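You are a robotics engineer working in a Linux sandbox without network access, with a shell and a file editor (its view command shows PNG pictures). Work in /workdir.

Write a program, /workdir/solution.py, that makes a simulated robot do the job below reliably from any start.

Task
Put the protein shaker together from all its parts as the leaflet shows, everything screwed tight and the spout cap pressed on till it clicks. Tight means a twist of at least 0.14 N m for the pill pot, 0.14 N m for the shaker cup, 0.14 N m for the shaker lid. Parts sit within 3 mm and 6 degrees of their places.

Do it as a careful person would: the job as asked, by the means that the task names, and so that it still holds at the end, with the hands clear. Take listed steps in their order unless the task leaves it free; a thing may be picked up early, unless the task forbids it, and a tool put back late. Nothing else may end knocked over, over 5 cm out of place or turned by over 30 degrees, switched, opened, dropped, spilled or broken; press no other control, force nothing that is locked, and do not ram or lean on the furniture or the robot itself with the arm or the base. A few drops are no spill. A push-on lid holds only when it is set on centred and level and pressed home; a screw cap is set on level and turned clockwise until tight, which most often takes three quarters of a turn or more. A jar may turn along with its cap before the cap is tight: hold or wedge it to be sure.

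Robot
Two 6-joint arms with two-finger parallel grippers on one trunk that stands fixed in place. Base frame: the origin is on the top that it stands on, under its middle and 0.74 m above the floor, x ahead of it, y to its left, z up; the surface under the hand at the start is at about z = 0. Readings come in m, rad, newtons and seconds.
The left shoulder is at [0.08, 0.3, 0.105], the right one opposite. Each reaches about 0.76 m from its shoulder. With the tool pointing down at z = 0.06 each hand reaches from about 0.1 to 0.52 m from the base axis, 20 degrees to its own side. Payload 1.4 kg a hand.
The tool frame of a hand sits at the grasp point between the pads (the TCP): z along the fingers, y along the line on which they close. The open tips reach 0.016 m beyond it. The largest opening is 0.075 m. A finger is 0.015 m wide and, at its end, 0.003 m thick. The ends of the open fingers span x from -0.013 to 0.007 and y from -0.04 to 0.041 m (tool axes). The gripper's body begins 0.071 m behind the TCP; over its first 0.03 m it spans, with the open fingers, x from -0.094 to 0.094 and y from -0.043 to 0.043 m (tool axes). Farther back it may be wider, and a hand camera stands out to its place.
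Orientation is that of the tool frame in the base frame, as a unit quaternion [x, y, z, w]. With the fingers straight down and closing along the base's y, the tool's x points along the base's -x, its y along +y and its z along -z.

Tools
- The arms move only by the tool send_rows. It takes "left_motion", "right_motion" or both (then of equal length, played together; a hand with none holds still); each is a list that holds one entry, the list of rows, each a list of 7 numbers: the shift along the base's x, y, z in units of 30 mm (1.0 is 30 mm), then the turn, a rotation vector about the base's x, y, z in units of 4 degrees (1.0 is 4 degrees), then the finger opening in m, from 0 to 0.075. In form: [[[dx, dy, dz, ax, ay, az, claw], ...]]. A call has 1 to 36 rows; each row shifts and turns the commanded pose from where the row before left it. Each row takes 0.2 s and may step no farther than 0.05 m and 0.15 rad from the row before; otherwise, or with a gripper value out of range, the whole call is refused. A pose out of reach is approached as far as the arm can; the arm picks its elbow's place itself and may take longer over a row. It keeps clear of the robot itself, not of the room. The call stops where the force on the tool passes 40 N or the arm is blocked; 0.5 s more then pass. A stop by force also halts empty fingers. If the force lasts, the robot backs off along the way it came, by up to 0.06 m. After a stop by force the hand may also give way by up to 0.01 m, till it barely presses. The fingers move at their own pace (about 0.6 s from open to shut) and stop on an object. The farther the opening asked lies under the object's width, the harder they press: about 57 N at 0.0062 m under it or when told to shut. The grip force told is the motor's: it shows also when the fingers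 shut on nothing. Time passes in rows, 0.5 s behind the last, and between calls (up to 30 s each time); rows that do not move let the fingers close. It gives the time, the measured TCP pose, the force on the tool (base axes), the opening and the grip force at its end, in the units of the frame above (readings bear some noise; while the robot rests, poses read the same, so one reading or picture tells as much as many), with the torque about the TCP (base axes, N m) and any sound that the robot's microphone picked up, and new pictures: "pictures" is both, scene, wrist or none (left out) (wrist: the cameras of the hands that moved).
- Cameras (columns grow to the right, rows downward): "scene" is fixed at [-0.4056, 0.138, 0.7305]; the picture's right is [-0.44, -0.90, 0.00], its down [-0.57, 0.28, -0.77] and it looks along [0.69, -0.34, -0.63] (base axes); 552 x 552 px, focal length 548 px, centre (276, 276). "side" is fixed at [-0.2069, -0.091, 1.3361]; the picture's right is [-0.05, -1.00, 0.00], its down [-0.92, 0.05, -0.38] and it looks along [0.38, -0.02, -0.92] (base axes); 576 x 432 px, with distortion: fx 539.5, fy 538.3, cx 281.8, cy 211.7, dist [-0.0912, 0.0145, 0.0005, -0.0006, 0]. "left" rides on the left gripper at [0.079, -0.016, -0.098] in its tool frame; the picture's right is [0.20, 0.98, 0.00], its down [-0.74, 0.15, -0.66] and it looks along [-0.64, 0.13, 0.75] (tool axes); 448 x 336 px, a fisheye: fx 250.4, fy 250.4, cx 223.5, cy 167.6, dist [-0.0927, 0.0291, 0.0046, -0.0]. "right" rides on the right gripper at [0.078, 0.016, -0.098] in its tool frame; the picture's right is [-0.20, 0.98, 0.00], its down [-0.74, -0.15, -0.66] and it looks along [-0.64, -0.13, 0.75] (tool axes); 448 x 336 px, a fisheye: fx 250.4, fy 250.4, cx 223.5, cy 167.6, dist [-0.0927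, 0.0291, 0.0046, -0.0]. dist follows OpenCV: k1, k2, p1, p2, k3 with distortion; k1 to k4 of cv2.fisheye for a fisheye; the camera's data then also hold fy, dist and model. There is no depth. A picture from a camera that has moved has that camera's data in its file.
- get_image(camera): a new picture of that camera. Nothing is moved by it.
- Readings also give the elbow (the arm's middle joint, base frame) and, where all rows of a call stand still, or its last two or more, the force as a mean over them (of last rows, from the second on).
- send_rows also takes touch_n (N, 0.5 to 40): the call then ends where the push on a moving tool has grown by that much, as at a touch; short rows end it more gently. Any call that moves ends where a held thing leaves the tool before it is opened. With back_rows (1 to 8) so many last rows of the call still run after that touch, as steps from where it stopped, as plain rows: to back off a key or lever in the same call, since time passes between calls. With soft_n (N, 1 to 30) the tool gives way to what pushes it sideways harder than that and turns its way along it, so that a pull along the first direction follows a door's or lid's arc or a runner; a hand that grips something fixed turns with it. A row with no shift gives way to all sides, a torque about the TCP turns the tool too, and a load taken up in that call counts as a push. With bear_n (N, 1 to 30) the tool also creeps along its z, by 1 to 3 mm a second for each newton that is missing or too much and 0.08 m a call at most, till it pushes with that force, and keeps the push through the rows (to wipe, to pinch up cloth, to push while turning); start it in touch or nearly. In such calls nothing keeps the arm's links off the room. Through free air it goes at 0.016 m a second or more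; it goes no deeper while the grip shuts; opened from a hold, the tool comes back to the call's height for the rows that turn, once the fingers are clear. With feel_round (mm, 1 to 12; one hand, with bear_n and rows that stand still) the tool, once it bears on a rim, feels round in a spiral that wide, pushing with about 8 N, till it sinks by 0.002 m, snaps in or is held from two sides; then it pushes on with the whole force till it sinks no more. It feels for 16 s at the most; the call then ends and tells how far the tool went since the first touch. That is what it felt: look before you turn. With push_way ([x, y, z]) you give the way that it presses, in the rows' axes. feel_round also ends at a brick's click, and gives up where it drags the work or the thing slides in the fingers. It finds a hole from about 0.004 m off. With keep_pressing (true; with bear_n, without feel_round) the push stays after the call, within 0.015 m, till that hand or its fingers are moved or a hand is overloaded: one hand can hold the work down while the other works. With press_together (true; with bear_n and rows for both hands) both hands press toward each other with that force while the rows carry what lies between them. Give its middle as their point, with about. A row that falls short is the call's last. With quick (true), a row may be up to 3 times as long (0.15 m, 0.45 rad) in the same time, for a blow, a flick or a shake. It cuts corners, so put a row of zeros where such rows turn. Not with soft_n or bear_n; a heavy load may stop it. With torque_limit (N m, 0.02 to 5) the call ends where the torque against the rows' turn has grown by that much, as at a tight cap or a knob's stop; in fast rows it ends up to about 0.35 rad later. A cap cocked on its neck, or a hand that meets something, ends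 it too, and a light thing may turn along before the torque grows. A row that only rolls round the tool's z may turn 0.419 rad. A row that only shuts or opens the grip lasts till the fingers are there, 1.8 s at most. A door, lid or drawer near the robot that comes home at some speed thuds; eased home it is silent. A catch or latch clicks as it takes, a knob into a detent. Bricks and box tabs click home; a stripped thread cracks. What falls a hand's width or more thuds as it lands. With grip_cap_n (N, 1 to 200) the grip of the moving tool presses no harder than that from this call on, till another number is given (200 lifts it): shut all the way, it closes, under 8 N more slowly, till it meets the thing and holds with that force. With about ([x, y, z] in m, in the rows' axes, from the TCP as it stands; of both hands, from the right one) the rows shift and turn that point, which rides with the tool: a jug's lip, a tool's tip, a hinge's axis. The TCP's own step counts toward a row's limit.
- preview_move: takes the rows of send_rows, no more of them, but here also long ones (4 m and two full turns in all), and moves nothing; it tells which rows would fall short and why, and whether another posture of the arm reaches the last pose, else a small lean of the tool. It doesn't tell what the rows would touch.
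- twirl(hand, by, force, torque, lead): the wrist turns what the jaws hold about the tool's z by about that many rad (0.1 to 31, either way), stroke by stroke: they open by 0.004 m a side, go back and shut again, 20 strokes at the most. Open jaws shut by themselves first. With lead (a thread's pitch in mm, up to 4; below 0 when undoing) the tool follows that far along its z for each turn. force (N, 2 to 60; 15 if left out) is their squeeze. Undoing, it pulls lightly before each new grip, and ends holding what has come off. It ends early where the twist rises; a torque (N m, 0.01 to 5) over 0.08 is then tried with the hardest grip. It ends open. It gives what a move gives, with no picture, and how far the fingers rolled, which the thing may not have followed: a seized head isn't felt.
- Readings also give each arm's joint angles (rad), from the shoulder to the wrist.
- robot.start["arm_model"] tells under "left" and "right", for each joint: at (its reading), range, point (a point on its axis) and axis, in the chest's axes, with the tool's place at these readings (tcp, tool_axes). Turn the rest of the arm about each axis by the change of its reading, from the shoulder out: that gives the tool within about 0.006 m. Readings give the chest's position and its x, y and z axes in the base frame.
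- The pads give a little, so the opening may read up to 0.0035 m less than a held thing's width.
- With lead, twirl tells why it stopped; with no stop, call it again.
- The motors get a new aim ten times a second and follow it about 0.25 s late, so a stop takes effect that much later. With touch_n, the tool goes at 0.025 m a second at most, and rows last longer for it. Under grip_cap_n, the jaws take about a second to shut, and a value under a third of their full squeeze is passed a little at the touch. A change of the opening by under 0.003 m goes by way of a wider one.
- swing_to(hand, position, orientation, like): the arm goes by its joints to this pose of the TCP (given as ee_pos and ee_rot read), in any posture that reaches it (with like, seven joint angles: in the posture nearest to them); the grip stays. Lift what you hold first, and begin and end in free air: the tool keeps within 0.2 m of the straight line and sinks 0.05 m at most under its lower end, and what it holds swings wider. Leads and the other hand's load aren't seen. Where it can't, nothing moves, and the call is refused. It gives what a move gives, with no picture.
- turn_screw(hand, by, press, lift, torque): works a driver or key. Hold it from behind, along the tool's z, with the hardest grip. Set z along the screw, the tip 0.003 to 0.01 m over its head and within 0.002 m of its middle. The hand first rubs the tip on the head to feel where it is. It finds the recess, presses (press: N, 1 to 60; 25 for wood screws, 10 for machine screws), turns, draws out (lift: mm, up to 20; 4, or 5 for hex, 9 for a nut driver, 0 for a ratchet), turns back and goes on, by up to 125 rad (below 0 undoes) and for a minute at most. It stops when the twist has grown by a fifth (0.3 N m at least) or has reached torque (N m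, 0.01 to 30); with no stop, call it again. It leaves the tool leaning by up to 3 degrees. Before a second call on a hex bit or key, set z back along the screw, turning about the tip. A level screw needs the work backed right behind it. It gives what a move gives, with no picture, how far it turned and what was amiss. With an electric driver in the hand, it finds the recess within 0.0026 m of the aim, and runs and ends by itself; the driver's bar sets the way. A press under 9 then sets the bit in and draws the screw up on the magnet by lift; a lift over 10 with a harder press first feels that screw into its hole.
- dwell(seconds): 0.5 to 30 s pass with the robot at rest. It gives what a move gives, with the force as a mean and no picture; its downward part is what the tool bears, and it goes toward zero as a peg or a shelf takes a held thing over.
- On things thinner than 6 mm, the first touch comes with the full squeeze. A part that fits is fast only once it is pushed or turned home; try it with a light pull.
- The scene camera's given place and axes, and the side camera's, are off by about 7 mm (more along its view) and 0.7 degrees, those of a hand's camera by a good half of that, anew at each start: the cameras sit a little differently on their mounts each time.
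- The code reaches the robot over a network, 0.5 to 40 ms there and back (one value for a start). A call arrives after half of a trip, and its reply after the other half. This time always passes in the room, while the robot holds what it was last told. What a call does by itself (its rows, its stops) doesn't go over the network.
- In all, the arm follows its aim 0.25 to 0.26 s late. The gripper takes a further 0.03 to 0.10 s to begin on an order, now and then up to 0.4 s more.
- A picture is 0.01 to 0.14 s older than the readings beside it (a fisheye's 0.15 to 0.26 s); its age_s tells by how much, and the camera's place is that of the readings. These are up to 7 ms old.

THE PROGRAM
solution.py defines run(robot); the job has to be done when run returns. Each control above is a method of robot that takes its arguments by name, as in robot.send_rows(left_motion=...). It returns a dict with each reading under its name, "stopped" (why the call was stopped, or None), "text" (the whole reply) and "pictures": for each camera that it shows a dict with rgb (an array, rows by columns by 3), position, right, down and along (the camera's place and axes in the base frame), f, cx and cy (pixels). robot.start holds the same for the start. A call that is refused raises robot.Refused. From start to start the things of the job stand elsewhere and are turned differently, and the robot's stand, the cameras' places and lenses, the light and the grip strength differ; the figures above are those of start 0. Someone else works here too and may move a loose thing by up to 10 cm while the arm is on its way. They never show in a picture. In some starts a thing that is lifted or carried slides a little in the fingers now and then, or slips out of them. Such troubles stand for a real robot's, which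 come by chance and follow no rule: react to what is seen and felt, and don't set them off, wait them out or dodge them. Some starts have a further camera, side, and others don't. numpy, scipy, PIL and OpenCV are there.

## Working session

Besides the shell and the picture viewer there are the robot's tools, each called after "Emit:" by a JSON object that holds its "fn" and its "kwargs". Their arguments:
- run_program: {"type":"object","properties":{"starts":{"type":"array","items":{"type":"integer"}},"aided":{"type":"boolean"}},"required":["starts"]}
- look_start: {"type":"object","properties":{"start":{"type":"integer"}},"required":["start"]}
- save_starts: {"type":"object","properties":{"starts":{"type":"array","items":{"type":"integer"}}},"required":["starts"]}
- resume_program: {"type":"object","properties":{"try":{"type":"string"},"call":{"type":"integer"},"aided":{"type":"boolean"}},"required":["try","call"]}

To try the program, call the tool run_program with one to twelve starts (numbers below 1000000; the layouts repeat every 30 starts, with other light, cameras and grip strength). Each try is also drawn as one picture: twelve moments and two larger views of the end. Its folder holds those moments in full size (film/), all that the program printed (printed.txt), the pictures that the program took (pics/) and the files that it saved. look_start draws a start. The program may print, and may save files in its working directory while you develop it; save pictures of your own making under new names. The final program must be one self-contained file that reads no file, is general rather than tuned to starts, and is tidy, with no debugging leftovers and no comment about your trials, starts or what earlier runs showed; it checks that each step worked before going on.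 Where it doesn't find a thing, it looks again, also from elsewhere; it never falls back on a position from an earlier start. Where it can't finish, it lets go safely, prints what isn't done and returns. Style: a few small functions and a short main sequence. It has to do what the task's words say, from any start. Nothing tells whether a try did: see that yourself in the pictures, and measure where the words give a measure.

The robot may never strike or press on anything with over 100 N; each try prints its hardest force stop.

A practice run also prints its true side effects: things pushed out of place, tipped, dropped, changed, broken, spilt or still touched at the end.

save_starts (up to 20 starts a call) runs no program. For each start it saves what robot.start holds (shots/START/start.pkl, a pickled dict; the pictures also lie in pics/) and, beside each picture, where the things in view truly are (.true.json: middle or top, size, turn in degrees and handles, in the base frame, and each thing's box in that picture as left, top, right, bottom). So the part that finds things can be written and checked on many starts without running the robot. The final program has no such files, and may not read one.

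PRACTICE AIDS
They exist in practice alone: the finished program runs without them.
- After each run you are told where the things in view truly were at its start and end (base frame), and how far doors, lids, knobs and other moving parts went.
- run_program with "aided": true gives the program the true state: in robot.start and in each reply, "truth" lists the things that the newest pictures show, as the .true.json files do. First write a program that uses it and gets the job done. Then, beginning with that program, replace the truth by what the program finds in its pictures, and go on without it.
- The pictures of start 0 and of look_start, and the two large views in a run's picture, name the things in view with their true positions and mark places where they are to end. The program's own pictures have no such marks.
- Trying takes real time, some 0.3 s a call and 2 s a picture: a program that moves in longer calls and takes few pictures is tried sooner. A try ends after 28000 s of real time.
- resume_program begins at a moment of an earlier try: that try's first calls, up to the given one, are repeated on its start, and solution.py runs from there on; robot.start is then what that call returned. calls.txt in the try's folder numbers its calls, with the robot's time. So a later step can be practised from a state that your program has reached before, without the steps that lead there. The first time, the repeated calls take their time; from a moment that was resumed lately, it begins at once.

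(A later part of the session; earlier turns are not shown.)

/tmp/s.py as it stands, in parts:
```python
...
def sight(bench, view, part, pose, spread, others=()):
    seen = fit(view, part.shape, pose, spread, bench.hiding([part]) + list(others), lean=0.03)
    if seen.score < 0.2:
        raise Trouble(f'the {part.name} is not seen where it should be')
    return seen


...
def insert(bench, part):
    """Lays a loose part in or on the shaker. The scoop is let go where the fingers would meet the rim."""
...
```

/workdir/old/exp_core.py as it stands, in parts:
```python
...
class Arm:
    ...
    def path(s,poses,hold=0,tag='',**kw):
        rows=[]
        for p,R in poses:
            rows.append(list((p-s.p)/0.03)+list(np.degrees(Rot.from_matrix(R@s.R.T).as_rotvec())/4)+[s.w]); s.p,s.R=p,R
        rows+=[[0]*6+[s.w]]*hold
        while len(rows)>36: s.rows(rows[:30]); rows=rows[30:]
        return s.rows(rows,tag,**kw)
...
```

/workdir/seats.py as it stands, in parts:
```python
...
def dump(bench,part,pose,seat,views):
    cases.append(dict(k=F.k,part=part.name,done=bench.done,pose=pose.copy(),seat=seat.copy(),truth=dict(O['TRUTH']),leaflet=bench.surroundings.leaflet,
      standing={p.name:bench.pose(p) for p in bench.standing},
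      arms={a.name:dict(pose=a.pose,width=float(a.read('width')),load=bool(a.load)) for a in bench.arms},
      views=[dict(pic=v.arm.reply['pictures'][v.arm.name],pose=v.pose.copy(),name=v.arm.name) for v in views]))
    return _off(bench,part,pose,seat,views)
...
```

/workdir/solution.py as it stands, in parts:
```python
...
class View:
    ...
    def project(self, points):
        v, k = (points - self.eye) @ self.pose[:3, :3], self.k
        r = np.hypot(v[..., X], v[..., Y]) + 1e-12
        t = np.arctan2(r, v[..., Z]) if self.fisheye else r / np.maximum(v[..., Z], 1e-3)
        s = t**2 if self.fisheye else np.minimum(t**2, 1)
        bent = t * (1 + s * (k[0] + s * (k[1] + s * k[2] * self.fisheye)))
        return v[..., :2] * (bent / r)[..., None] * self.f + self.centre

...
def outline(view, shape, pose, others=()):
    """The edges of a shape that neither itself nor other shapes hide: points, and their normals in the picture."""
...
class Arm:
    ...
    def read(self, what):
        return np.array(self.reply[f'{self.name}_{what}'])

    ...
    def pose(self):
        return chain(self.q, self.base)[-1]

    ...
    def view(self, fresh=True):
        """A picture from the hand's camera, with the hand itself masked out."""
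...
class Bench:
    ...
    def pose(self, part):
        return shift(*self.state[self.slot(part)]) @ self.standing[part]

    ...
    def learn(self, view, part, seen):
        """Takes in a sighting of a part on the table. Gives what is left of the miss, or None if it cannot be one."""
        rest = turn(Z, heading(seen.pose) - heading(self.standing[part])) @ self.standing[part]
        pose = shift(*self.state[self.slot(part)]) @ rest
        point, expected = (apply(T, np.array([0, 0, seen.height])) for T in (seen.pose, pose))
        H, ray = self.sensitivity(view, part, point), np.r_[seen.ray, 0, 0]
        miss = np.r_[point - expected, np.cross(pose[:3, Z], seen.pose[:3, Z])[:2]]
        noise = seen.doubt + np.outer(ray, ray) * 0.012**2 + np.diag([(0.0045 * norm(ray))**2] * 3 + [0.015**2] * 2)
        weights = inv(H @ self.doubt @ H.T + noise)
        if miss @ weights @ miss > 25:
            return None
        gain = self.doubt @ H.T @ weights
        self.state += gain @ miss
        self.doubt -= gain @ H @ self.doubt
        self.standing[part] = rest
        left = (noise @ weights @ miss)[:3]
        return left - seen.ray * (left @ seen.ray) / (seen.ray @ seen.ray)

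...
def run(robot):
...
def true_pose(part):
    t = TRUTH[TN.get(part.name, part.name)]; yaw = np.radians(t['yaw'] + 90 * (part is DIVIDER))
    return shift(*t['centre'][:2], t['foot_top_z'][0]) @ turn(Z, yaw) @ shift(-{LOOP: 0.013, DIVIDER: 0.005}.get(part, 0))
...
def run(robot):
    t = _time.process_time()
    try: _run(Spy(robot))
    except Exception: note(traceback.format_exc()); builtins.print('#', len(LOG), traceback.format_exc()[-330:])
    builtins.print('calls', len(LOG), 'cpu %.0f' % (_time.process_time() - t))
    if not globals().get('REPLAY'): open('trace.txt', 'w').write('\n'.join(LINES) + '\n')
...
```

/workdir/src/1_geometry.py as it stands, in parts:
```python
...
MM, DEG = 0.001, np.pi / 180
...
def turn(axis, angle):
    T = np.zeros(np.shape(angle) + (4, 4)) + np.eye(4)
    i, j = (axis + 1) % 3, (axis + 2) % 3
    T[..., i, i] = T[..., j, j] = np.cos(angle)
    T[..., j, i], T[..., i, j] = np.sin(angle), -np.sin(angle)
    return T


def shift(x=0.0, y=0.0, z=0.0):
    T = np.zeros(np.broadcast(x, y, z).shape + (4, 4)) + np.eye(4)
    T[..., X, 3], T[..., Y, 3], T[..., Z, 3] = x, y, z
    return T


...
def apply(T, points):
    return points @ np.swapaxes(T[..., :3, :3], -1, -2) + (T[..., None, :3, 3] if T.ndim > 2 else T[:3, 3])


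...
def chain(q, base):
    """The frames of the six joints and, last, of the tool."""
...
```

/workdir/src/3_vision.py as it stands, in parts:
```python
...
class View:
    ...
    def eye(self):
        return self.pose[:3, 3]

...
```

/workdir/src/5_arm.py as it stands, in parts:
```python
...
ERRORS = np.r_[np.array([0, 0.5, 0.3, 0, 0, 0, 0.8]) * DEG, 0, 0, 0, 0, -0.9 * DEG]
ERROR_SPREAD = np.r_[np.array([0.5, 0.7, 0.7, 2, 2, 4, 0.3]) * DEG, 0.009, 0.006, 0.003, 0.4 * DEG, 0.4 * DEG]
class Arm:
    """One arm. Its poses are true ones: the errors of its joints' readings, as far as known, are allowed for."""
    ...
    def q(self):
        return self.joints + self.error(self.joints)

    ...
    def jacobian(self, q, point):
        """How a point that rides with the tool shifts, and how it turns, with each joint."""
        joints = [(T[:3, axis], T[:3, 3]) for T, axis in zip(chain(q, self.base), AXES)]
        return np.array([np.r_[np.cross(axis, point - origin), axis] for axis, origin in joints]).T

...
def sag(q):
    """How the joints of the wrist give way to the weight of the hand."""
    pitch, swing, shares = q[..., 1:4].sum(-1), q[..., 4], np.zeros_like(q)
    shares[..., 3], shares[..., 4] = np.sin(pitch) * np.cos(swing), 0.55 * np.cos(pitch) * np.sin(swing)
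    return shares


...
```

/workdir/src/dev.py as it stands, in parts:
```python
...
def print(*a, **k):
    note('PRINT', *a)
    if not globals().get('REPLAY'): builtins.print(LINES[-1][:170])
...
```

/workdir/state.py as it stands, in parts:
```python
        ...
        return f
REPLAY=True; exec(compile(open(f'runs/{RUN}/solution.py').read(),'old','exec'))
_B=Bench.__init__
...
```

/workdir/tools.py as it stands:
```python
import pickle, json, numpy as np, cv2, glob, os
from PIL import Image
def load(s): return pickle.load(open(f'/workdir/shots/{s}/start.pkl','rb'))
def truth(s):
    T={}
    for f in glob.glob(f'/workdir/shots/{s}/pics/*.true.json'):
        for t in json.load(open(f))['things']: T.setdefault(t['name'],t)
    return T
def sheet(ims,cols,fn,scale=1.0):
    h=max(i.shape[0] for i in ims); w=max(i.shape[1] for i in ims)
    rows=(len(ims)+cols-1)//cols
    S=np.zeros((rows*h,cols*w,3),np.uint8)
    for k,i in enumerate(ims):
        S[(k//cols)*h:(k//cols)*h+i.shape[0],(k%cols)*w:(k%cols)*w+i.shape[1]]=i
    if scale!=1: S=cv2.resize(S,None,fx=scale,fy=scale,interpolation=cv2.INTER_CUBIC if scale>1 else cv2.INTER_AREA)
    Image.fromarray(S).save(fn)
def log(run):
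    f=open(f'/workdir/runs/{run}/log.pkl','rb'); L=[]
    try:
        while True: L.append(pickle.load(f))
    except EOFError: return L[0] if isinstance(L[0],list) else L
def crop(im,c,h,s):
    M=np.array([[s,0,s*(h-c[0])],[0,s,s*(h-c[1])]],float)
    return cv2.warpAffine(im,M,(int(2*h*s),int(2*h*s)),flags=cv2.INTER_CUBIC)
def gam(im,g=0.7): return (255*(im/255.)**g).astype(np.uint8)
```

```bash
cd /workdir && cat > /tmp/a.py <<'EOF'
import sys; sys.path.insert(0,'/workdir')
RUN='038_start46'; UPTO=97
import io,contextlib
from tools import *
REC=log(RUN)
class Done(BaseException): pass
class Fake:
    Refused=ValueError
    def __init__(s): s.start=REC[0][2]; s.k=0
    def __getattr__(s,name):
        def f(**kw):
            s.k+=1
            if s.k>=len(REC) or s.k>UPTO: raise Done
            return REC[s.k][2]
        return f
REPLAY=True
src=open(f'runs/{RUN}/solution.py').read()
src=src.replace("        if miss @ weights @ miss > 25:\n","        DBG(self,view,part,seen,miss,weights,H)\n        if miss @ weights @ miss > 25:\n")
exec(compile(src,'old','exec'))
F=Fake(); IMS=[]
def DBG(b,view,part,seen,miss,weights,H):
    m=miss@weights@miss
    if part is b.shaker or m>15:
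        sys.stderr.write(f'{F.k} {view.arm.name[0]} {part.name} m={m:.0f} miss {np.round(miss[:3]*1e3,1)} {np.round(np.degrees(miss[3:]),1)} ray {np.round(seen.ray,2)} s {seen.score:.2f} h {seen.height:.3f} est {np.round(b.pose(part)[:2,3]*1e3)}\n')
        if part is b.shaker and F.k in (36,56,97):
            P,_=outline(view,part.shape,seen.pose); uv=view.project(P); im=gam(np.clip(view.image,0,255).astype(np.uint8)).copy()
            for u in uv: cv2.circle(im,(int(round(u[0])),int(round(u[1]))),0,(255,255,0),-1)
            IMS.append(im)
with contextlib.redirect_stdout(io.StringIO()):
    try: run(F)
    except Done: pass
sheet(IMS[:3],3,'v/a.png')
EOF
time python3 /tmp/a.py
```

```text
33 l shaker m=1 miss [-2.5  9.3  1.1] [0.1 0.7] ray [ 0.3 -0.1 -0.1] s 0.49 h 0.036 est [560.  98.]
33 l shaker m=2 miss [ 2.6  0.7 -2.1] [0.2 1.4] ray [ 0.3 -0.1 -0.2] s 0.56 h 0.037 est [559. 106.]
33 r shaker m=3 miss [-1.2  2.4 -1.7] [-0.5  1.8] ray [ 0.3  0.2 -0.2] s 0.57 h 0.038 est [560. 109.]
36 l shaker m=27 miss [-0.7  0.4  7.6] [-0.2  0.2] ray [ 0.1  0.1 -0.1] s 0.38 h 0.037 est [558. 112.]
53 l shaker m=3 miss [-2.7 12.8 -0.3] [-0.5  1.5] ray [ 0.3 -0.1 -0.1] s 0.48 h 0.036 est [560.  98.]
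53 r shaker m=2 miss [ 0.4  1.5 -0.5] [-0.9  1.4] ray [ 0.3  0.2 -0.1] s 0.51 h 0.037 est [558. 110.]
56 l cup m=70 miss [-1.3 -0.3  7.5] [0.  0.3] ray [ 0.1 -0.  -0. ] s 0.70 h 0.109 est [488.  10.]
56 l shaker m=28 miss [-1.   0.3  7.4] [-0.4 -0.1] ray [ 0.1  0.1 -0.1] s 0.38 h 0.037 est [558. 110.]
72 l shaker m=2 miss [-1.6 12.4  0.4] [-0.3  1.4] ray [ 0.3 -0.1 -0.1] s 0.52 h 0.037 est [560.  98.]
72 r shaker m=3 miss [-1.3  2.2 -1.2] [-1.2  1.5] ray [ 0.3  0.2 -0.1] s 0.52 h 0.037 est [560. 109.]
76 l shaker m=37 miss [-0.7  0.5  7.9] [-0.4 -0.1] ray [ 0.1  0.1 -0.1] s 0.40 h 0.037 est [558. 110.]
93 l shaker m=1 miss [ 5.7 -6.   0.4] [0.1 1.2] ray [ 0.3 -0.1 -0.1] s 0.53 h 0.036 est [553. 116.]
93 r shaker m=2 miss [-0.8  1.1 -0.8] [-1.2  1.1] ray [ 0.3  0.2 -0.1] s 0.49 h 0.037 est [558. 110.]
97 l cup m=86 miss [-5.   2.6  5.4] [0.2 0.7] ray [ 0.1 -0.  -0. ] s 0.70 h 0.111 est [488.  10.]
97 l shaker m=25 miss [-0.5  1.   6.6] [-0.4  0.1] ray [ 0.1  0.1 -0.1] s 0.39 h 0.037 est [558. 111.]

real	3m34.856s
user	3m10.796s
sys	0m1.477s
```

```bash
cd /workdir; ls -la cal*.py* ekf.py bundle.py; cat src/1_geometry.py
```

```text
fixes after 036: trim in wind, span check, wide sight_load, lose/traces, gap between leaflets (old/solution_037.py)
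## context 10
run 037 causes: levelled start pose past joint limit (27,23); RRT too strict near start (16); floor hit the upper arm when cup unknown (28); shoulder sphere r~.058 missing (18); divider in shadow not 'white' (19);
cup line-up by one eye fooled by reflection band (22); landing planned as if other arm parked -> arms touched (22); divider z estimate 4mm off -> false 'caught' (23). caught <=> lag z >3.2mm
-rw-r--r-- 1 agent agent 6228 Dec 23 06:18 bundle.py
-rw-r--r-- 1 agent agent 2625 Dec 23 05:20 cal.py
-rw-r--r-- 1 agent agent 2353 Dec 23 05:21 cal2.py
-rw-r--r-- 1 agent agent 1488 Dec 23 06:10 ekf.py
"""Puts a protein shaker together with two arms. Lengths are in m and poses are 4 x 4 matrices."""
from collections import namedtuple
from contextlib import contextmanager, suppress
from functools import cached_property

import cv2
import numpy as np
from numpy.linalg import inv, norm
from scipy.sparse.csgraph import dijkstra
from scipy.spatial import ConvexHull
from scipy.spatial.distance import cdist
from scipy.spatial.transform import Rotation

X, Y, Z = range(3)
MM, DEG = 0.001, np.pi / 180


class Trouble(Exception):
    """A step did not go as it should."""


class NoWay(Trouble):
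    """An arm cannot get to a place, and has not set out."""


# ---------------------------------------------------------------- geometry

def turn(axis, angle):
    T = np.zeros(np.shape(angle) + (4, 4)) + np.eye(4)
    i, j = (axis + 1) % 3, (axis + 2) % 3
    T[..., i, i] = T[..., j, j] = np.cos(angle)
    T[..., j, i], T[..., i, j] = np.sin(angle), -np.sin(angle)
    return T


def shift(x=0.0, y=0.0, z=0.0):
    T = np.zeros(np.broadcast(x, y, z).shape + (4, 4)) + np.eye(4)
    T[..., X, 3], T[..., Y, 3], T[..., Z, 3] = x, y, z
    return T


def frame(position, axes):
    T = shift(*position)
    T[:3, :3] = axes
    return T


def nudge(twist, pivot):
    """The motion that turns about a pivot by twist[3:] and shifts by twist[:3]."""
    return frame(pivot + twist[:3], Rotation.from_rotvec(twist[3:]).as_matrix()) @ shift(*-pivot)


def difference(A, B):
    """The shift and the rotation vector that lead from pose A to pose B."""
    return np.r_[B[:3, 3] - A[:3, 3], Rotation.from_matrix(B[:3, :3] @ A[:3, :3].T).as_rotvec()]


def apply(T, points):
    return points @ np.swapaxes(T[..., :3, :3], -1, -2) + (T[..., None, :3, 3] if T.ndim > 2 else T[:3, 3])


def heading(T):
    """Where the x axis of a pose points, seen from above."""
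    return np.arctan2(-T[..., X, Y], T[..., Y, Y])


def upright(T):
    return shift(*T[:3, 3]) @ turn(Z, heading(T))


def grid(*axes):
    return np.stack(np.meshgrid(*axes, indexing='ij'), -1).reshape(-1, len(axes))


class Shape:
    """A solid of upright tubes (r in, r out, z0, z1, x) and boxes (pose, low corner, high corner)."""

    def __init__(self, tubes=(), boxes=()):
        self.tubes, self.boxes = np.reshape(tubes, (-1, 5)), list(boxes)
        rims = [(side, radii[side], round(z, 9), x) for *radii, z0, z1, x in self.tubes
                for side in (0, 1) for z in (z0, z1)]
        self.rims = [rim[1:] for rim in rims if rim[1] and rims.count(rim) == 1]

    def hides(self, points, eye, gap):
        """Whether the solid, shrunk by the gap, lies between each point and the eye."""
        d = np.where(np.abs(eye - points) < 1e-9, 1e-9, eye - points)
        hit = np.zeros(len(points), bool)
        for r0, r1, z0, z1, x in self.tubes:
            ends = (np.array([[z0 + gap], [z1 - gap]]) - points[:, Z]) / d[:, Z]
            t0, t1 = np.maximum(ends.min(0), 0), np.minimum(ends.max(0), 1)
            a = points[:, :2] - [x, 0]
            nearest = np.clip(-(a * d[:, :2]).sum(1) / (d[:, :2]**2).sum(1), t0, t1)
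            first, last, least = (norm(a + t[:, None] * d[:, :2], axis=1) for t in (t0, t1, nearest))
            hit |= (t0 < t1) & (least < r1 - gap) & (np.maximum(first, last) > r0 + gap * (r0 > 0))
        for T, low, high in self.boxes:
            ends = (np.array([[low + gap], [high - gap]]) - apply(inv(T), points)) / (d @ T[:3, :3] + 1e-12)
            hit |= np.maximum(ends.min(0).max(1), 0) < np.minimum(ends.max(0).min(1), 1)
        return hit

    def lines(self, eye, step):
        """Points and tangents along all rims, corners and outlines, as seen from the eye."""
        found = []
        for r, z, x in self.rims:
            a = np.linspace(0, 2 * np.pi, int(2 * np.pi * r / step) + 4, endpoint=False)
            found.append((np.c_[x + r * np.cos(a), r * np.sin(a), z + 0 * a], np.c_[-np.sin(a), np.cos(a), 0 * a]))
        for _, r1, z0, z1, x in self.tubes:
            far = np.hypot(eye[X] - x, eye[Y])
            for side in (-1, 1) if far > r1 else ():
                a = np.arctan2(eye[Y], eye[X] - x) + side * np.arccos(r1 / far)
                found.append(line(*(np.array([x + r1 * np.cos(a), r1 * np.sin(a), z]) for z in (z0, z1)), step))
        for T, low, high in self.boxes:
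            for axis, u, v in np.ndindex(3, 2, 2):
                ends = [np.where(np.roll([end, u, v], axis), high, low) for end in (0, 1)]
                found.append(line(*apply(T, np.array(ends)), step))
        return map(np.vstack, zip(*found))


def line(a, b, step):
    """Points and tangents along a straight edge."""
    n = int(norm(b - a) / step) + 1
    return a + np.outer((np.arange(n) + 0.5) / n, b - a), np.tile((b - a) / norm(b - a), (n, 1))


def solid(tubes, fins=()):
    """A shape from sizes in mm: tubes (r in, r out, z0, z1[, x]) and fins (degrees, r0, r1, half width, z0, z1)."""
    return Shape([np.array((tube + (0,))[:5]) * MM for tube in tubes],
                 [(turn(Z, a * DEG), np.array([r0, -w, z0]) * MM, np.array([r1, w, z1]) * MM)
                  for a, r0, r1, w, z0, z1 in fins])


# ---------------------------------------------------------------- kinematics

AXES = (Z, Y, Y, Y, X, Z)
LINKS = shift(np.array([0.02, 0, -0.06, 0, 0, 0.044]), 0, np.array([0, 0.264, 0.245, 0.0738, 0, 0.1668]))
LOWEST = np.array([-2.5, -1.0, 0.3, -1.536, -1.536, -2.059])
HIGHEST = np.array([2.5, 2.059, 3.054, 1.536, 1.536, 2.059])
LEVERS = np.array([1, 1, 1, 0.6, 0.6, 0.5])
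OPEN = 0.075

# The outline of a finger in the tool frame, y counted from its inner face.
FINGER = np.array([(7.3, 21.2, -44.9), (7.4, 7.4, -12), (7.2, 5.9, -3.2), (7.2, 2.8, 14.7), (7.3, 0.4, 17.3),
                   (-6.1, -0.3, 13.4), (-44.9, 1.9, -30)]) * MM

# Balls (x, y, z, radius) that cover a finger, the rest of the right hand, and the links by their joints' frames.
FINGER_BALLS = np.array([(1, 2, 9, 7), (-4, 3, -5, 11), (0, 5, -17, 9), (-22, 4, -24, 13), (-3, 10, -31, 12),
                         (-42, 7, -42, 13), (-2, 14, -52, 12), (-64, 10, -52, 13), (-86, 15, -52, 9)]) * MM
HAND_BALLS = np.array([(x, y, z, r) for x, z, r in ((-85, -80, 18), (-5, -83, 14)) for y in (-30, 0, 30)]
                      + [(-44, 0, -105, 36), (-44, 0, -140, 34), (83, 17, -103, 17), (94, 19, -116, 18),
                         (45, 10, -122, 18), (5, 0, -125, 24)]) * MM
LINK_BALLS = {1: np.array([(0, 0, 0, 52)] + [(0, 0, z, 42) for z in (80, 140, 200, 264)]) * MM,
              2: np.array([(-45, 0, 0, 55)] + [(-60, 0, z, 36) for z in (50, 98, 147, 196, 245)]) * MM,
              3: np.array([(0, 0, 74, 36), (-50, 0, 66, 40)]) * MM}
WRIST, BODY = 11, len(HAND_BALLS) + sum(map(len, LINK_BALLS.values()))


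def chain(q, base):
    """The frames of the six joints and, last, of the tool."""
    frames, T = [], base
    for k, axis in enumerate(AXES):
        frames.append(T @ turn(axis, q[..., k]))
        T = frames[-1] @ LINKS[k]
    return frames + [T]


def angles(T, base):
    """The joint angles that put the tool at a pose; NaN where it is too far."""
    wrist = inv(base) @ T @ inv(LINKS[5])
    yaw = np.arctan2(wrist[..., Y, 3], wrist[..., X, 3])
    M = inv(LINKS[0]) @ turn(Z, -yaw) @ wrist
    pitch = (np.arctan2(M[..., X, Z], M[..., Z, Z]) + 1) % (2 * np.pi) - 1
    r, z = M[..., X, 3] - LINKS[3, Z, 3] * np.sin(pitch), M[..., Z, 3] - LINKS[3, Z, 3] * np.cos(pitch)
    upper, fore, crank = LINKS[1, Z, 3], norm(LINKS[2, :3, 3]), np.arctan2(-LINKS[2, X, 3], LINKS[2, Z, 3])
    cos = (r**2 + z**2 - upper**2 - fore**2) / (2 * upper * fore)
    bend = np.arccos(np.where(np.abs(cos) < 1, cos, np.nan))
    lift = np.arctan2(r, z) - np.arctan2(fore * np.sin(bend), upper + fore * cos)
    return np.stack([yaw, lift, bend + crank, pitch - lift - bend - crank,
                     -np.arcsin(M[..., Y, Z]), np.arctan2(M[..., Y, X], M[..., Y, Y])], -1)
```

```bash
cd /workdir && mkdir -p sights && cat > sight.py <<'EOF'
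# python3 sight.py RUN : replays a run and keeps every sighting that learn() gets, with the truth
import sys,io,contextlib,pickle
from tools import *
RUN=sys.argv[1]; REC=log(RUN)
class Done(BaseException): pass
class Fake:
    Refused=ValueError
    def __init__(s): s.start=REC[0][2]; s.k=0
    def __getattr__(s,name):
        def f(**kw):
            s.k+=1
            if s.k>=len(REC): raise Done
            return REC[s.k][2]
        return f
REPLAY=True
src=open(f'runs/{RUN}/solution.py').read()
src=src.replace("        if miss @ weights @ miss > 25:\n","        DBG(self,view,part,seen,miss,weights)\n        if miss @ weights @ miss > 25:\n")
exec(compile(src,'old','exec'))
F=Fake(); OUT=[]
def DBG(b,view,part,seen,miss,weights):
    try: T=true_pose(part)
    except KeyError: return
    OUT.append(dict(k=F.k,arm=view.arm.side,read=view.read,mount=view.arm.mount,cam=view.pose.copy(),pose=seen.pose,height=seen.height,ray=seen.ray,doubt=seen.doubt,score=seen.score,part=part.name,true=T,m=miss@weights@miss,load=bool(view.arm.load),done=b.done))
with contextlib.redirect_stdout(io.StringIO()):
    try: run(F)
    except Done: pass
pickle.dump(OUT,open(f'sights/{RUN}.pkl','wb')); sys.stderr.write(f'{RUN} {len(OUT)} {F.k}\n')
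EOF
export OMP_NUM_THREADS=1 OPENBLAS_NUM_THREADS=1; time (for s in 46 48 49 52 54 56 58 59; do echo 038_start$s; done | timeout 570 xargs -P2 -n1 python3 sight.py)
```

```text
038_start48 86 820
038_start49 86 758
038_start46 183 900
038_start54 72 684

real	9m30.010s
user	13m10.255s
sys	0m2.999s
```

```bash
cd /workdir && export OMP_NUM_THREADS=1 OPENBLAS_NUM_THREADS=1; pkill -f sight.py; ls sights; (for s in 56 58 59 52; do echo 038_start$s; done | nohup xargs -P1 -n1 python3 sight.py > /tmp/sight.out 2>&1 &) ; cat > sagfit.py <<'EOF'
import pickle,glob,sys
src=''.join(open(f'src/{n}.py').read() for n in ['1_geometry','2_parts','3_vision','4_finding','5_arm']); exec(src)
np.set_printoptions(precision=2,suppress=True,linewidth=200)
def extra(q):
    # candidate shares, each a 6-vector of joint errors
    a1=q[1]; a2=q[1]+q[2]; p=q[1]+q[2]+q[3]
    fr=chain(q,np.eye(4)); r=lambda T,P=np.zeros(3): np.hypot(*apply(T,P)[:2])*np.sign(apply(turn(Z,-q[0])@T,P)[0])
    sh,el,wr,hand=r(fr[1]),r(fr[2]),r(fr[3]),r(fr[5],np.array([0,0,0.05]))
    t_el=0.9*((el+wr)/2-el)+1.3*(hand-el); t_sh=1.4*((sh+el)/2-sh)+0.9*((el+wr)/2-sh)+1.3*(hand-sh)
    E=np.zeros((2,6)); E[0,1]=t_sh; E[1,2]=t_el
    return E
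class A: pass
rows=[]
for f in sorted(glob.glob('sights/*.pkl')):
    S=pickle.load(open(f,'rb'))
    for side in (1,-1):
        D=[]
        for s in S:
            if s['arm']!=side or s['true'][2,3]>0.003: continue
            base=shift(0.06,0.3*side,0.1053); q=s['read']; cam=chain(q,base)[-1]@s['mount']
            C=cam@inv(s['cam']); P=C@s['pose']; pt=apply(P,np.array([0,0,s['height']])); ex=np.r_[s['true'][:2,3],s['height']]
            a=A(); a.base=base; J=Arm.jacobian(a,q,pt)[:5]; B=np.eye(5); B[:3,3:]=np.cross(np.eye(3)[:2],pt-base[:3,3]).T
            H=-np.c_[J,J@sag(q),B]; G=-J@extra(q).T
            miss=np.r_[pt-ex,np.cross([0,0,1],P[:3,Z])[:2]]; ray=np.r_[s['ray'],0,0]
            N=s['doubt']+np.outer(ray,ray)*0.012**2+np.diag([(0.0045*norm(ray))**2+0.0004**2]*3+[0.015**2]*2)
            if norm(miss[:3])>0.04 or s['m']>100: continue
            W=np.linalg.cholesky(inv(N)).T
            D.append((W@H,W@G,W@miss,s,H,G,miss,extra(q)))
        rows.append((f,side,D))
def solve(g,D):
    H=np.vstack([d[0] for d in D]); G=np.vstack([d[1] for d in D]); y=np.concatenate([d[2] for d in D])-G@g
    P=np.diag(1/ERROR_SPREAD); P[1,1]/=2; P[2,2]/=2; w=np.ones(len(y))
    for _ in range(4):
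        x=np.linalg.lstsq(np.vstack([H*w[:,None],P]),np.r_[y*w,P@ERRORS],rcond=None)[0]; r=y-H@x; w=1/np.sqrt(1+(r/3)**2)
    return x,r,np.sum(9*np.log(1+(r/3)**2))
from scipy.optimize import minimize
for f,side,D in rows:
    c=lambda g: solve(np.array(g)*DEG,D)[2]
    o=minimize(lambda g:c(g)+np.sum(np.square(g))/9,[0,0],method='Nelder-Mead')
    print(f[7:-4],side,len(D),'cost %.0f -> %.0f'%(c([0,0]),o.fun),o.x, 'x',solve(np.zeros(2),D)[0][[1,2,3,6,11]]/DEG)
tot=lambda g: sum(solve(np.array(g)*DEG,D)[2] for _,_,D in rows)
o=minimize(tot,[0,0],method='Nelder-Mead'); print('all',tot([0,0]),o.fun,o.x)
print('mean x',np.mean([solve(o.x*DEG,D)[0] for _,_,D in rows],0)/np.r_[[DEG]*7,[MM]*3,[DEG]*2])
print('sd x',np.std([solve(o.x*DEG,D)[0] for _,_,D in rows],0)/np.r_[[DEG]*7,[MM]*3,[DEG]*2])
print('torques',np.percentile([d[7][[0,1],[1,2]] for _,_,D in rows for d in D],[5,50,95],axis=0))
EOF
python3 sagfit.py
```

```text
038_start46.pkl
038_start48.pkl
038_start49.pkl
038_start54.pkl
038_start46 1 51 cost 274 -> 259 [0.64 1.88] x [ 1.82  0.01  5.1   0.68 -1.15]
038_start46 -1 106 cost 221 -> 209 [0.32 1.5 ] x [ 0.79 -0.37  2.15  0.44 -0.91]
038_start48 1 42 cost 147 -> 146 [ 0.13 -1.07] x [ 0.25  0.03 -2.66  0.99 -0.25]
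038_start48 -1 44 cost 95 -> 94 [ 0.21 -0.24] x [ 0.5  -0.12  0.99  0.86 -0.78]
038_start49 1 39 cost 114 -> 110 [-0.32  2.31] x [ 0.53 -0.86 -2.37  0.57 -0.39]
038_start49 -1 47 cost 113 -> 112 [ 0.02 -1.02] x [ 1.03 -0.2  -2.06  0.77 -0.93]
038_start54 1 27 cost 60 -> 56 [ 0.66 -1.82] x [ 1.45 -0.27  0.7   0.7  -1.3 ]
038_start54 -1 45 cost 138 -> 136 [ 0.32 -0.48] x [ 0.79 -0.06 -2.07  0.71 -0.92]
all 1160.7316740536176 1146.555056689031 [0.29 0.17]
mean x [-0.    0.54 -0.15 -0.06  0.05 -0.2   0.72 -0.42  0.68  0.37  0.01 -0.8 ]
sd x [ 0.39  0.48  0.32  2.53  1.48  2.48  0.15 10.66  2.42  1.79  0.16  0.34]
torques [[0.25 0.39]
 [0.53 0.49]
 [0.91 0.56]]
```

```bash
cd /workdir && export OMP_NUM_THREADS=1; sed -i 's/^from scipy.optimize import minimize/if len(sys.argv)>1:\n    for f,side,D in rows:\n        if sys.argv[1] in f and side==int(sys.argv[2]):\n            x,r,c=solve(np.zeros(2),D); print(x\/np.r_[[DEG]*7,[MM]*3,[DEG]*2])\n            for d,rr in zip(D,r.reshape(-1,5)):\n                s=d[3]; e=d[6]-d[4]@x; print(s["k"],s["part"],"m %.0f r2 %.0f"%(s["m"],rr@rr),e[:3]*1e3,np.degrees(e[3:]),"q",s["read"],"far %.2f s %.2f"%(norm(s["ray"]),s["score"]))\n    sys.exit()\nfrom scipy.optimize import minimize/' sagfit.py && python3 sagfit.py start46 1
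```

```text
[-0.31  1.82  0.01  5.1   0.13 -2.58  0.68 20.71  4.48  0.38 -0.32 -1.15]
33 divider m 6 r2 21 [0.56 8.87 5.08] [3.55 4.19] q [-0.68 -0.29  2.05  1.21  0.79  1.34] far 0.24 s 0.30
33 mixing grid m 11 r2 4 [-1.87  0.25 -1.97] [0.04 1.32] q [-0.68 -0.29  2.05  1.21  0.79  1.34] far 0.25 s 0.60
33 spout cap m 2 r2 2 [ 2.31  0.74 -2.19] [0.66 0.77] q [-0.34 -0.27  1.96  1.1   0.02  0.03] far 0.30 s 0.71
33 divider m 3 r2 4 [ 0.12 -0.54 -1.54] [1.   2.26] q [-0.34 -0.27  1.96  1.1   0.02  0.03] far 0.30 s 0.47
33 pill pot m 2 r2 6 [1.02 1.55 0.15] [1.48 1.97] q [-0.34 -0.27  1.96  1.1   0.02  0.03] far 0.34 s 0.51
33 scoop m 7 r2 3 [ 1.78 -3.47 -2.88] [-1.93  1.2 ] q [-0.34 -0.27  1.96  1.1   0.02  0.03] far 0.39 s 0.46
33 spout cap m 3 r2 1 [ 0.81 -1.14 -1.41] [-0.74 -0.27] q [-0.35 -0.34  2.16  0.53 -0.01 -0.01] far 0.22 s 0.74
33 pill pot m 4 r2 4 [-0.25 -1.16 -0.03] [1.43 1.26] q [-0.35 -0.34  2.16  0.53 -0.01 -0.01] far 0.26 s 0.54
33 carry loop m 1 r2 2 [ 2.18 -8.23 -3.31] [-0.1   0.73] q [-0.35 -0.34  2.16  0.53 -0.01 -0.01] far 0.38 s 0.52
33 cup m 9 r2 8 [ 1.33 -2.17  1.27] [2.1  1.96] q [-0.35 -0.34  2.16  0.53 -0.01 -0.01] far 0.34 s 0.49
33 pill pot m 0 r2 2 [-0.41 -0.89 -2.12] [0.61 0.97] q [-0.35 -0.3   1.77  0.86  0.   -0.01] far 0.33 s 0.56
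33 cup m 3 r2 1 [1.   0.84 1.1 ] [0.21 0.33] q [-0.35 -0.3   1.77  0.86  0.   -0.01] far 0.35 s 0.47
33 divider m 3 r2 1 [ 0.12 -0.36 -0.84] [0.37 0.65] q [-0.67 -0.28  2.04  1.23  0.78  1.36] far 0.25 s 0.45
33 mixing grid m 3 r2 2 [-1.33 -0.2  -1.67] [-0.64  0.59] q [-0.67 -0.28  2.04  1.23  0.78  1.36] far 0.25 s 0.60
33 divider m 1 r2 0 [ 0.05 -1.   -1.29] [0.42 0.39] q [-0.67 -0.28  2.04  1.23  0.78  1.36] far 0.25 s 0.49
33 mixing grid m 2 r2 2 [-1.23 -0.15 -1.55] [-0.66  0.71] q [-0.67 -0.28  2.04  1.23  0.78  1.36] far 0.25 s 0.61
36 cup m 10 r2 86 [ 0.56  0.72 -7.  ] [0.18 0.67] q [-0.43  0.79  0.89  0.95 -0.33 -0.59] far 0.07 s 0.52
36 shaker m 27 r2 4 [1.79 0.71 0.23] [-0.03  0.88] q [-0.43  0.79  0.89  0.95 -0.33 -0.59] far 0.15 s 0.38
53 pill pot m 8 r2 10 [-2.63  0.26  0.28] [1.9  1.98] q [-0.35 -0.34  2.15  0.44 -0.01  0.05] far 0.25 s 0.53
53 cup m 3 r2 1 [ 0.3  -1.99 -1.24] [0.04 0.03] q [-0.35 -0.34  2.15  0.44 -0.01  0.05] far 0.32 s 0.48
53 carry loop m 1 r2 7 [-2.52 -0.13 -5.31] [-0.22  0.76] q [-0.35 -0.34  2.15  0.44 -0.01  0.05] far 0.37 s 0.57
56 cup m 70 r2 2 [-0.36  0.04  0.98] [0.23 1.06] q [-0.43  0.77  0.95  0.91 -0.31 -0.58] far 0.06 s 0.70
56 shaker m 28 r2 1 [ 0.59  0.08 -0.03] [-0.2   0.69] q [-0.43  0.77  0.95  0.91 -0.31 -0.58] far 0.15 s 0.38
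72 pill pot m 4 r2 7 [-1.51 -0.32  0.46] [1.59 1.85] q [-0.35 -0.33  2.15  0.46 -0.01  0.04] far 0.25 s 0.55
72 cup m 2 r2 1 [ 0.85 -2.11 -0.58] [-0.22 -0.24] q [-0.35 -0.33  2.15  0.46 -0.01  0.04] far 0.32 s 0.51
72 carry loop m 1 r2 2 [-0.87 -2.69 -0.74] [0.7  0.93] q [-0.35 -0.33  2.15  0.46 -0.01  0.04] far 0.36 s 0.50
76 cup m 1 r2 55 [ 0.1   0.55 -5.69] [0.13 0.97] q [-0.43  0.78  0.94  0.9  -0.33 -0.58] far 0.06 s 0.65
76 shaker m 37 r2 5 [1.39 0.67 0.83] [-0.21  0.7 ] q [-0.43  0.78  0.94  0.9  -0.33 -0.58] far 0.15 s 0.40
93 pill pot m 4 r2 7 [-1.63 -0.06  0.84] [1.59 1.98] q [-0.34 -0.33  2.13  0.45 -0.    0.04] far 0.25 s 0.54
93 cup m 1 r2 1 [ 0.86 -1.72 -0.3 ] [-0.48 -0.06] q [-0.34 -0.33  2.13  0.45 -0.    0.04] far 0.32 s 0.47
93 carry loop m 0 r2 2 [-1.53 -1.59 -0.18] [0.44 0.37] q [-0.34 -0.33  2.13  0.45 -0.    0.04] far 0.36 s 0.57
97 cup m 86 r2 7 [-4.93  2.91 -0.4 ] [0.34 1.47] q [-0.43  0.75  0.98  0.9  -0.33 -0.59] far 0.06 s 0.70
97 shaker m 25 r2 3 [ 1.42  1.17 -0.34] [-0.28  0.82] q [-0.43  0.75  0.98  0.9  -0.33 -0.59] far 0.15 s 0.39
109 carry loop m 40 r2 20 [ 0.17 -3.56 -1.33] [ 0.02 -2.54] q [-1.1   1.03  0.48  1.   -0.02 -0.  ] far 0.16 s 0.57
109 shaker m 50 r2 19 [-0.97 -3.15  1.23] [0.22 0.28] q [-1.1   1.03  0.48  1.   -0.02 -0.  ] far 0.15 s 0.33
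109 lid m 11 r2 78 [-6.09 -1.88 -6.87] [-1.1  -2.65] q [-1.1   1.03  0.48  1.   -0.02 -0.  ] far 0.23 s 0.22
175 divider m 3 r2 1 [-0.14  0.1  -2.13] [ 0.71 -0.32] q [-1.07  0.45  1.15  1.27 -0.3  -1.  ] far 0.23 s 0.69
175 carry loop m 24 r2 3 [ 1.11 -1.98 -0.02] [ 0.17 -0.55] q [-1.07  0.45  1.15  1.27 -0.3  -1.  ] far 0.28 s 0.61
175 pill pot m 9 r2 1 [ 2.47  1.15 -2.45] [-0.56 -0.59] q [-1.07  0.45  1.15  1.27 -0.3  -1.  ] far 0.31 s 0.51
175 spout cap m 1 r2 1 [ 1.13  1.78 -1.45] [ 0.75 -0.74] q [-1.07  0.45  1.15  1.27 -0.3  -1.  ] far 0.34 s 0.81
175 cup m 4 r2 2 [ 4.91  0.22 -2.07] [-0.06 -0.13] q [-1.07  0.45  1.15  1.27 -0.3  -1.  ] far 0.35 s 0.51
175 divider m 1 r2 1 [-0.49 -0.27 -2.29] [0.42 0.06] q [-1.01  0.45  1.15  1.27  0.31  1.09] far 0.24 s 0.61
175 mixing grid m 1 r2 1 [-0.64  0.48 -1.86] [0.37 0.45] q [-1.01  0.45  1.15  1.27  0.31  1.09] far 0.30 s 0.61
252 carry loop m 17 r2 17 [-1.37 -3.04  2.77] [ 0.14 -0.39] q [-1.31  0.28  2.   -0.38 -0.58 -0.23] far 0.19 s 0.53
384 cup m 10 r2 4 [0.28 0.95 1.05] [-0.53  0.72] q [-0.79  0.62  0.84  1.05 -0.73 -0.8 ] far 0.15 s 0.44
474 shaker m 7 r2 14 [-3.28 -0.07  3.26] [-0.57 -0.41] q [-1.33  0.38  1.15  0.64 -0.68 -0.46] far 0.19 s 0.42
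617 shaker m 13 r2 15 [ 7.42 -6.14 -6.35] [0.09 0.92] q [-1.06  0.43  1.16  1.26 -0.31 -1.  ] far 0.24 s 0.32
617 spout cap m 1 r2 1 [ 0.85  1.38 -1.94] [ 0.67 -0.62] q [-1.06  0.43  1.16  1.26 -0.31 -1.  ] far 0.34 s 0.80
629 mixing grid m 2 r2 1 [-1.91 -0.91 -2.33] [-0.26  0.87] q [-0.99  0.44  1.14  1.28  0.32  1.1 ] far 0.31 s 0.63
629 spout cap m 1 r2 1 [ 0.77  0.2  -1.33] [ 1.3  -0.64] q [-1.07  0.44  1.15  1.28 -0.3  -0.99] far 0.34 s 0.82
756 shaker m 4 r2 8 [ 1.24 -3.16  0.38] [-0.51 -0.11] q [-0.7   0.68  1.3   0.41  1.26  0.95] far 0.19 s 0.29
```

```bash
cd /workdir && export OMP_NUM_THREADS=1; cat > /tmp/b.py <<'EOF'
import sys; sys.argv=['x']
src=open('sagfit.py').read().split('if len(sys.argv)>1')[0]; exec(src)
for f,side,D in rows:
    x,r,c=solve(np.zeros(2),D)
    for d,rr in zip(D,r.reshape(-1,5)):
        s=d[3]; e=d[6]-d[4]@x
        if norm(s['ray'])<0.125 or rr@rr>30 or s['m']>20: print(f[16:-4],side,s["k"],s["part"],s['done'],"m %.0f r2 %.0f"%(s["m"],rr@rr),e[:3]*1e3,np.degrees(e[3:]),"far %.2f s %.2f"%(norm(s["ray"]),s["score"]))
EOF
python3 /tmp/b.py; cat /tmp/sight.out
```

```text
46 1 36 cup 1 m 10 r2 86 [ 0.56  0.72 -7.  ] [0.18 0.67] far 0.07 s 0.52
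46 1 36 shaker 1 m 27 r2 4 [1.79 0.71 0.23] [-0.03  0.88] far 0.15 s 0.38
46 1 56 cup 1 m 70 r2 2 [-0.36  0.04  0.98] [0.23 1.06] far 0.06 s 0.70
46 1 56 shaker 1 m 28 r2 1 [ 0.59  0.08 -0.03] [-0.2   0.69] far 0.15 s 0.38
46 1 76 cup 1 m 1 r2 55 [ 0.1   0.55 -5.69] [0.13 0.97] far 0.06 s 0.65
46 1 76 shaker 1 m 37 r2 5 [1.39 0.67 0.83] [-0.21  0.7 ] far 0.15 s 0.40
46 1 97 cup 1 m 86 r2 7 [-4.93  2.91 -0.4 ] [0.34 1.47] far 0.06 s 0.70
46 1 97 shaker 1 m 25 r2 3 [ 1.42  1.17 -0.34] [-0.28  0.82] far 0.15 s 0.39
46 1 109 carry loop 1 m 40 r2 20 [ 0.17 -3.56 -1.33] [ 0.02 -2.54] far 0.16 s 0.57
46 1 109 shaker 1 m 50 r2 19 [-0.97 -3.15  1.23] [0.22 0.28] far 0.15 s 0.33
46 1 109 lid 1 m 11 r2 78 [-6.09 -1.88 -6.87] [-1.1  -2.65] far 0.23 s 0.22
46 1 175 carry loop 1 m 24 r2 3 [ 1.11 -1.98 -0.02] [ 0.17 -0.55] far 0.28 s 0.61
46 -1 691 shaker 7 m 7 r2 7 [ 1.39 -2.82  2.21] [ 0.33 -0.14] far 0.11 s 0.59
54 -1 502 shaker 7 m 15 r2 8 [ 0.35 -0.27  1.83] [-0.85 -0.09] far 0.10 s 0.54
```

```bash
cd /workdir && cat stops.py; export OMP_NUM_THREADS=1; python3 - <<'EOF'
from tools import *
np.set_printoptions(precision=3,suppress=True,linewidth=200)
for run,ks in (('038_start58',(124,140)),('038_start59',(451,452)),('038_start52',(294,))):
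    L=log(run)
    for k in ks:
        r=L[k][2]; print(run,k,L[k][0],len(list(L[k][1].values())[0][0]))
        for a in ('left','right'): print('  ',a,np.array(r[a+'_ee_pos']),np.array(r[a+'_ee_rot']),np.array(r[a+'_joint angles']),r[a+'_elbow'],r[a+'_width'])
EOF
```

```text
import sys,glob; from tools import *
for f in sorted(glob.glob('src/[1-2]_*.py')): exec(open(f).read())
exec(open('src/3_vision.py').read()); exec(open('src/5_arm.py').read())
np.set_printoptions(precision=0,suppress=True,linewidth=200)
def Q(r,n):
    s=1 if n=='left' else -1; a=np.delete(r[f'{n}_joint angles'],2)-[0,0,0,0,np.pi/2,0]; return a*[-s,1,1,1,-s,-s]
def mk(r,n):
    a=Arm.__new__(Arm); a.name=n; a.side=1 if n=='left' else -1; a.plinth=shift(0.06,0.3*a.side,0.1053); a.errors=np.zeros(12); a.reply=r; a.load=None; return a
import re
for run in sys.argv[1:]:
  for k,(name,kw,r) in enumerate(log(run)):
    m=re.search(r'(left|right) hand out of reach.*(would meet[^;]*); short by (.*?)\)',r['text'])
    if m:
        n=m[1]; a=mk(r,n); o=mk(r,'left' if n=='right' else 'right'); c,rad=a.balls(a.q,a.read('width')); T=a.pose
        print(run,k,m[2],m[3],'q',np.round(a.q,2).tolist(),'tcp',T[:3,3]*1e3,'head %.0f tilt %.0f'%(heading(T)/DEG,np.degrees(np.arccos(-T[2,2]))),'w %.3f'%a.read('width'))
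        if 'body' in m[2]:
            for nm,p in (('own post',(0.06,0.3*a.side,0.062,0.15)),('trunk',(-0.01,0,0.07,0.7))):
                aside=np.hypot(c[:,0]-p[0],c[:,1]-p[1])-p[2]; ab=c[:,2]-p[3]; g=np.where(np.minimum(aside,ab)>0,np.hypot(aside,ab),np.maximum(aside,ab))-rad; g[:7]=1
                j=g.argmin(); print('    ',nm,j,c[j]*1e3,'r',rad[j],'gap %.0f'%(g[j]*1e3))
            g=cdist(c[4:],c[:2])-0.04-rad[4:,None]; j=np.unravel_index(g.argmin(),g.shape); print('     upper',j[0]+4,j[1],'gap %.0f'%(g.min()*1e3))
        else:
            c2,r2=o.balls(o.q,o.read('width')); g=cdist(c,c2)-rad[:,None]-r2; j=np.unravel_index(g.argmin(),g.shape); print('     ',j,c[j[0]]*1e3,c2[j[1]]*1e3,'gap %.0f'%(g.min()*1e3))
038_start58 124 send_rows 17
   left [0.245 0.306 0.294] [-0.001  0.913  0.017  0.408] [-0.007 -0.677  0.     1.717  1.262  1.599 -0.016] [-0.085, 0.299, 0.3109] 0.075
   right [ 0.066 -0.157  0.074] [-0.326  0.945 -0.011 -0.031] [ 1.299 -0.311  0.     2.304  1.203  1.531  0.632] [0.0439, -0.359, 0.3562] 0.054
038_start58 140 send_rows 17
   left [0.241 0.308 0.294] [-0.002  0.912  0.015  0.409] [-0.033 -0.686  0.     1.716  1.271  1.574 -0.031] [-0.087, 0.295, 0.3089] 0.075
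   right [ 0.062 -0.16   0.075] [ 0.049  0.998 -0.016 -0.028] [ 1.192 -0.454  0.     2.384  1.26   1.529  1.29 ] [0.0241, -0.3891, 0.342] 0.054
038_start59 451 send_rows 36
   left [0.26  0.289 0.315] [ 0.012  0.891 -0.017  0.453] [ 0.051 -0.674  0.     1.688  1.187  1.573  0.024] [-0.084, 0.3072, 0.3112] 0.0751
   right [ 0.121 -0.12   0.219] [ 0.842  0.096  0.367 -0.383] [ 2.314 -0.869  0.     2.461  1.204  2.66  -1.265] [0.1831, -0.4341, 0.2751] 0.0747
038_start59 452 send_rows 8
   left [0.26  0.289 0.315] [ 0.012  0.891 -0.017  0.453] [ 0.052 -0.674  0.     1.688  1.187  1.573  0.024] [-0.084, 0.3072, 0.3112] 0.0751
   right [ 0.102 -0.102  0.118] [ 0.844  0.206  0.465 -0.168] [ 2.3   -0.293  0.     2.601  1.072  2.588 -1.187] [0.0969, -0.3421, 0.3582] 0.0747
038_start52 294 send_rows 25
   left [ 0.259 -0.056  0.214] [-0.086  0.908 -0.002  0.41 ] [1.29  0.391 0.    1.094 1.447 2.396 1.386] [0.0929, 0.184, 0.3491] 0.0665
   right [ 0.305 -0.035  0.039] [ 0.317  0.876  0.186 -0.314] [0.431 0.614 0.    1.679 1.082 0.853 1.038] [0.2159, -0.2281, 0.321] 0.057
```

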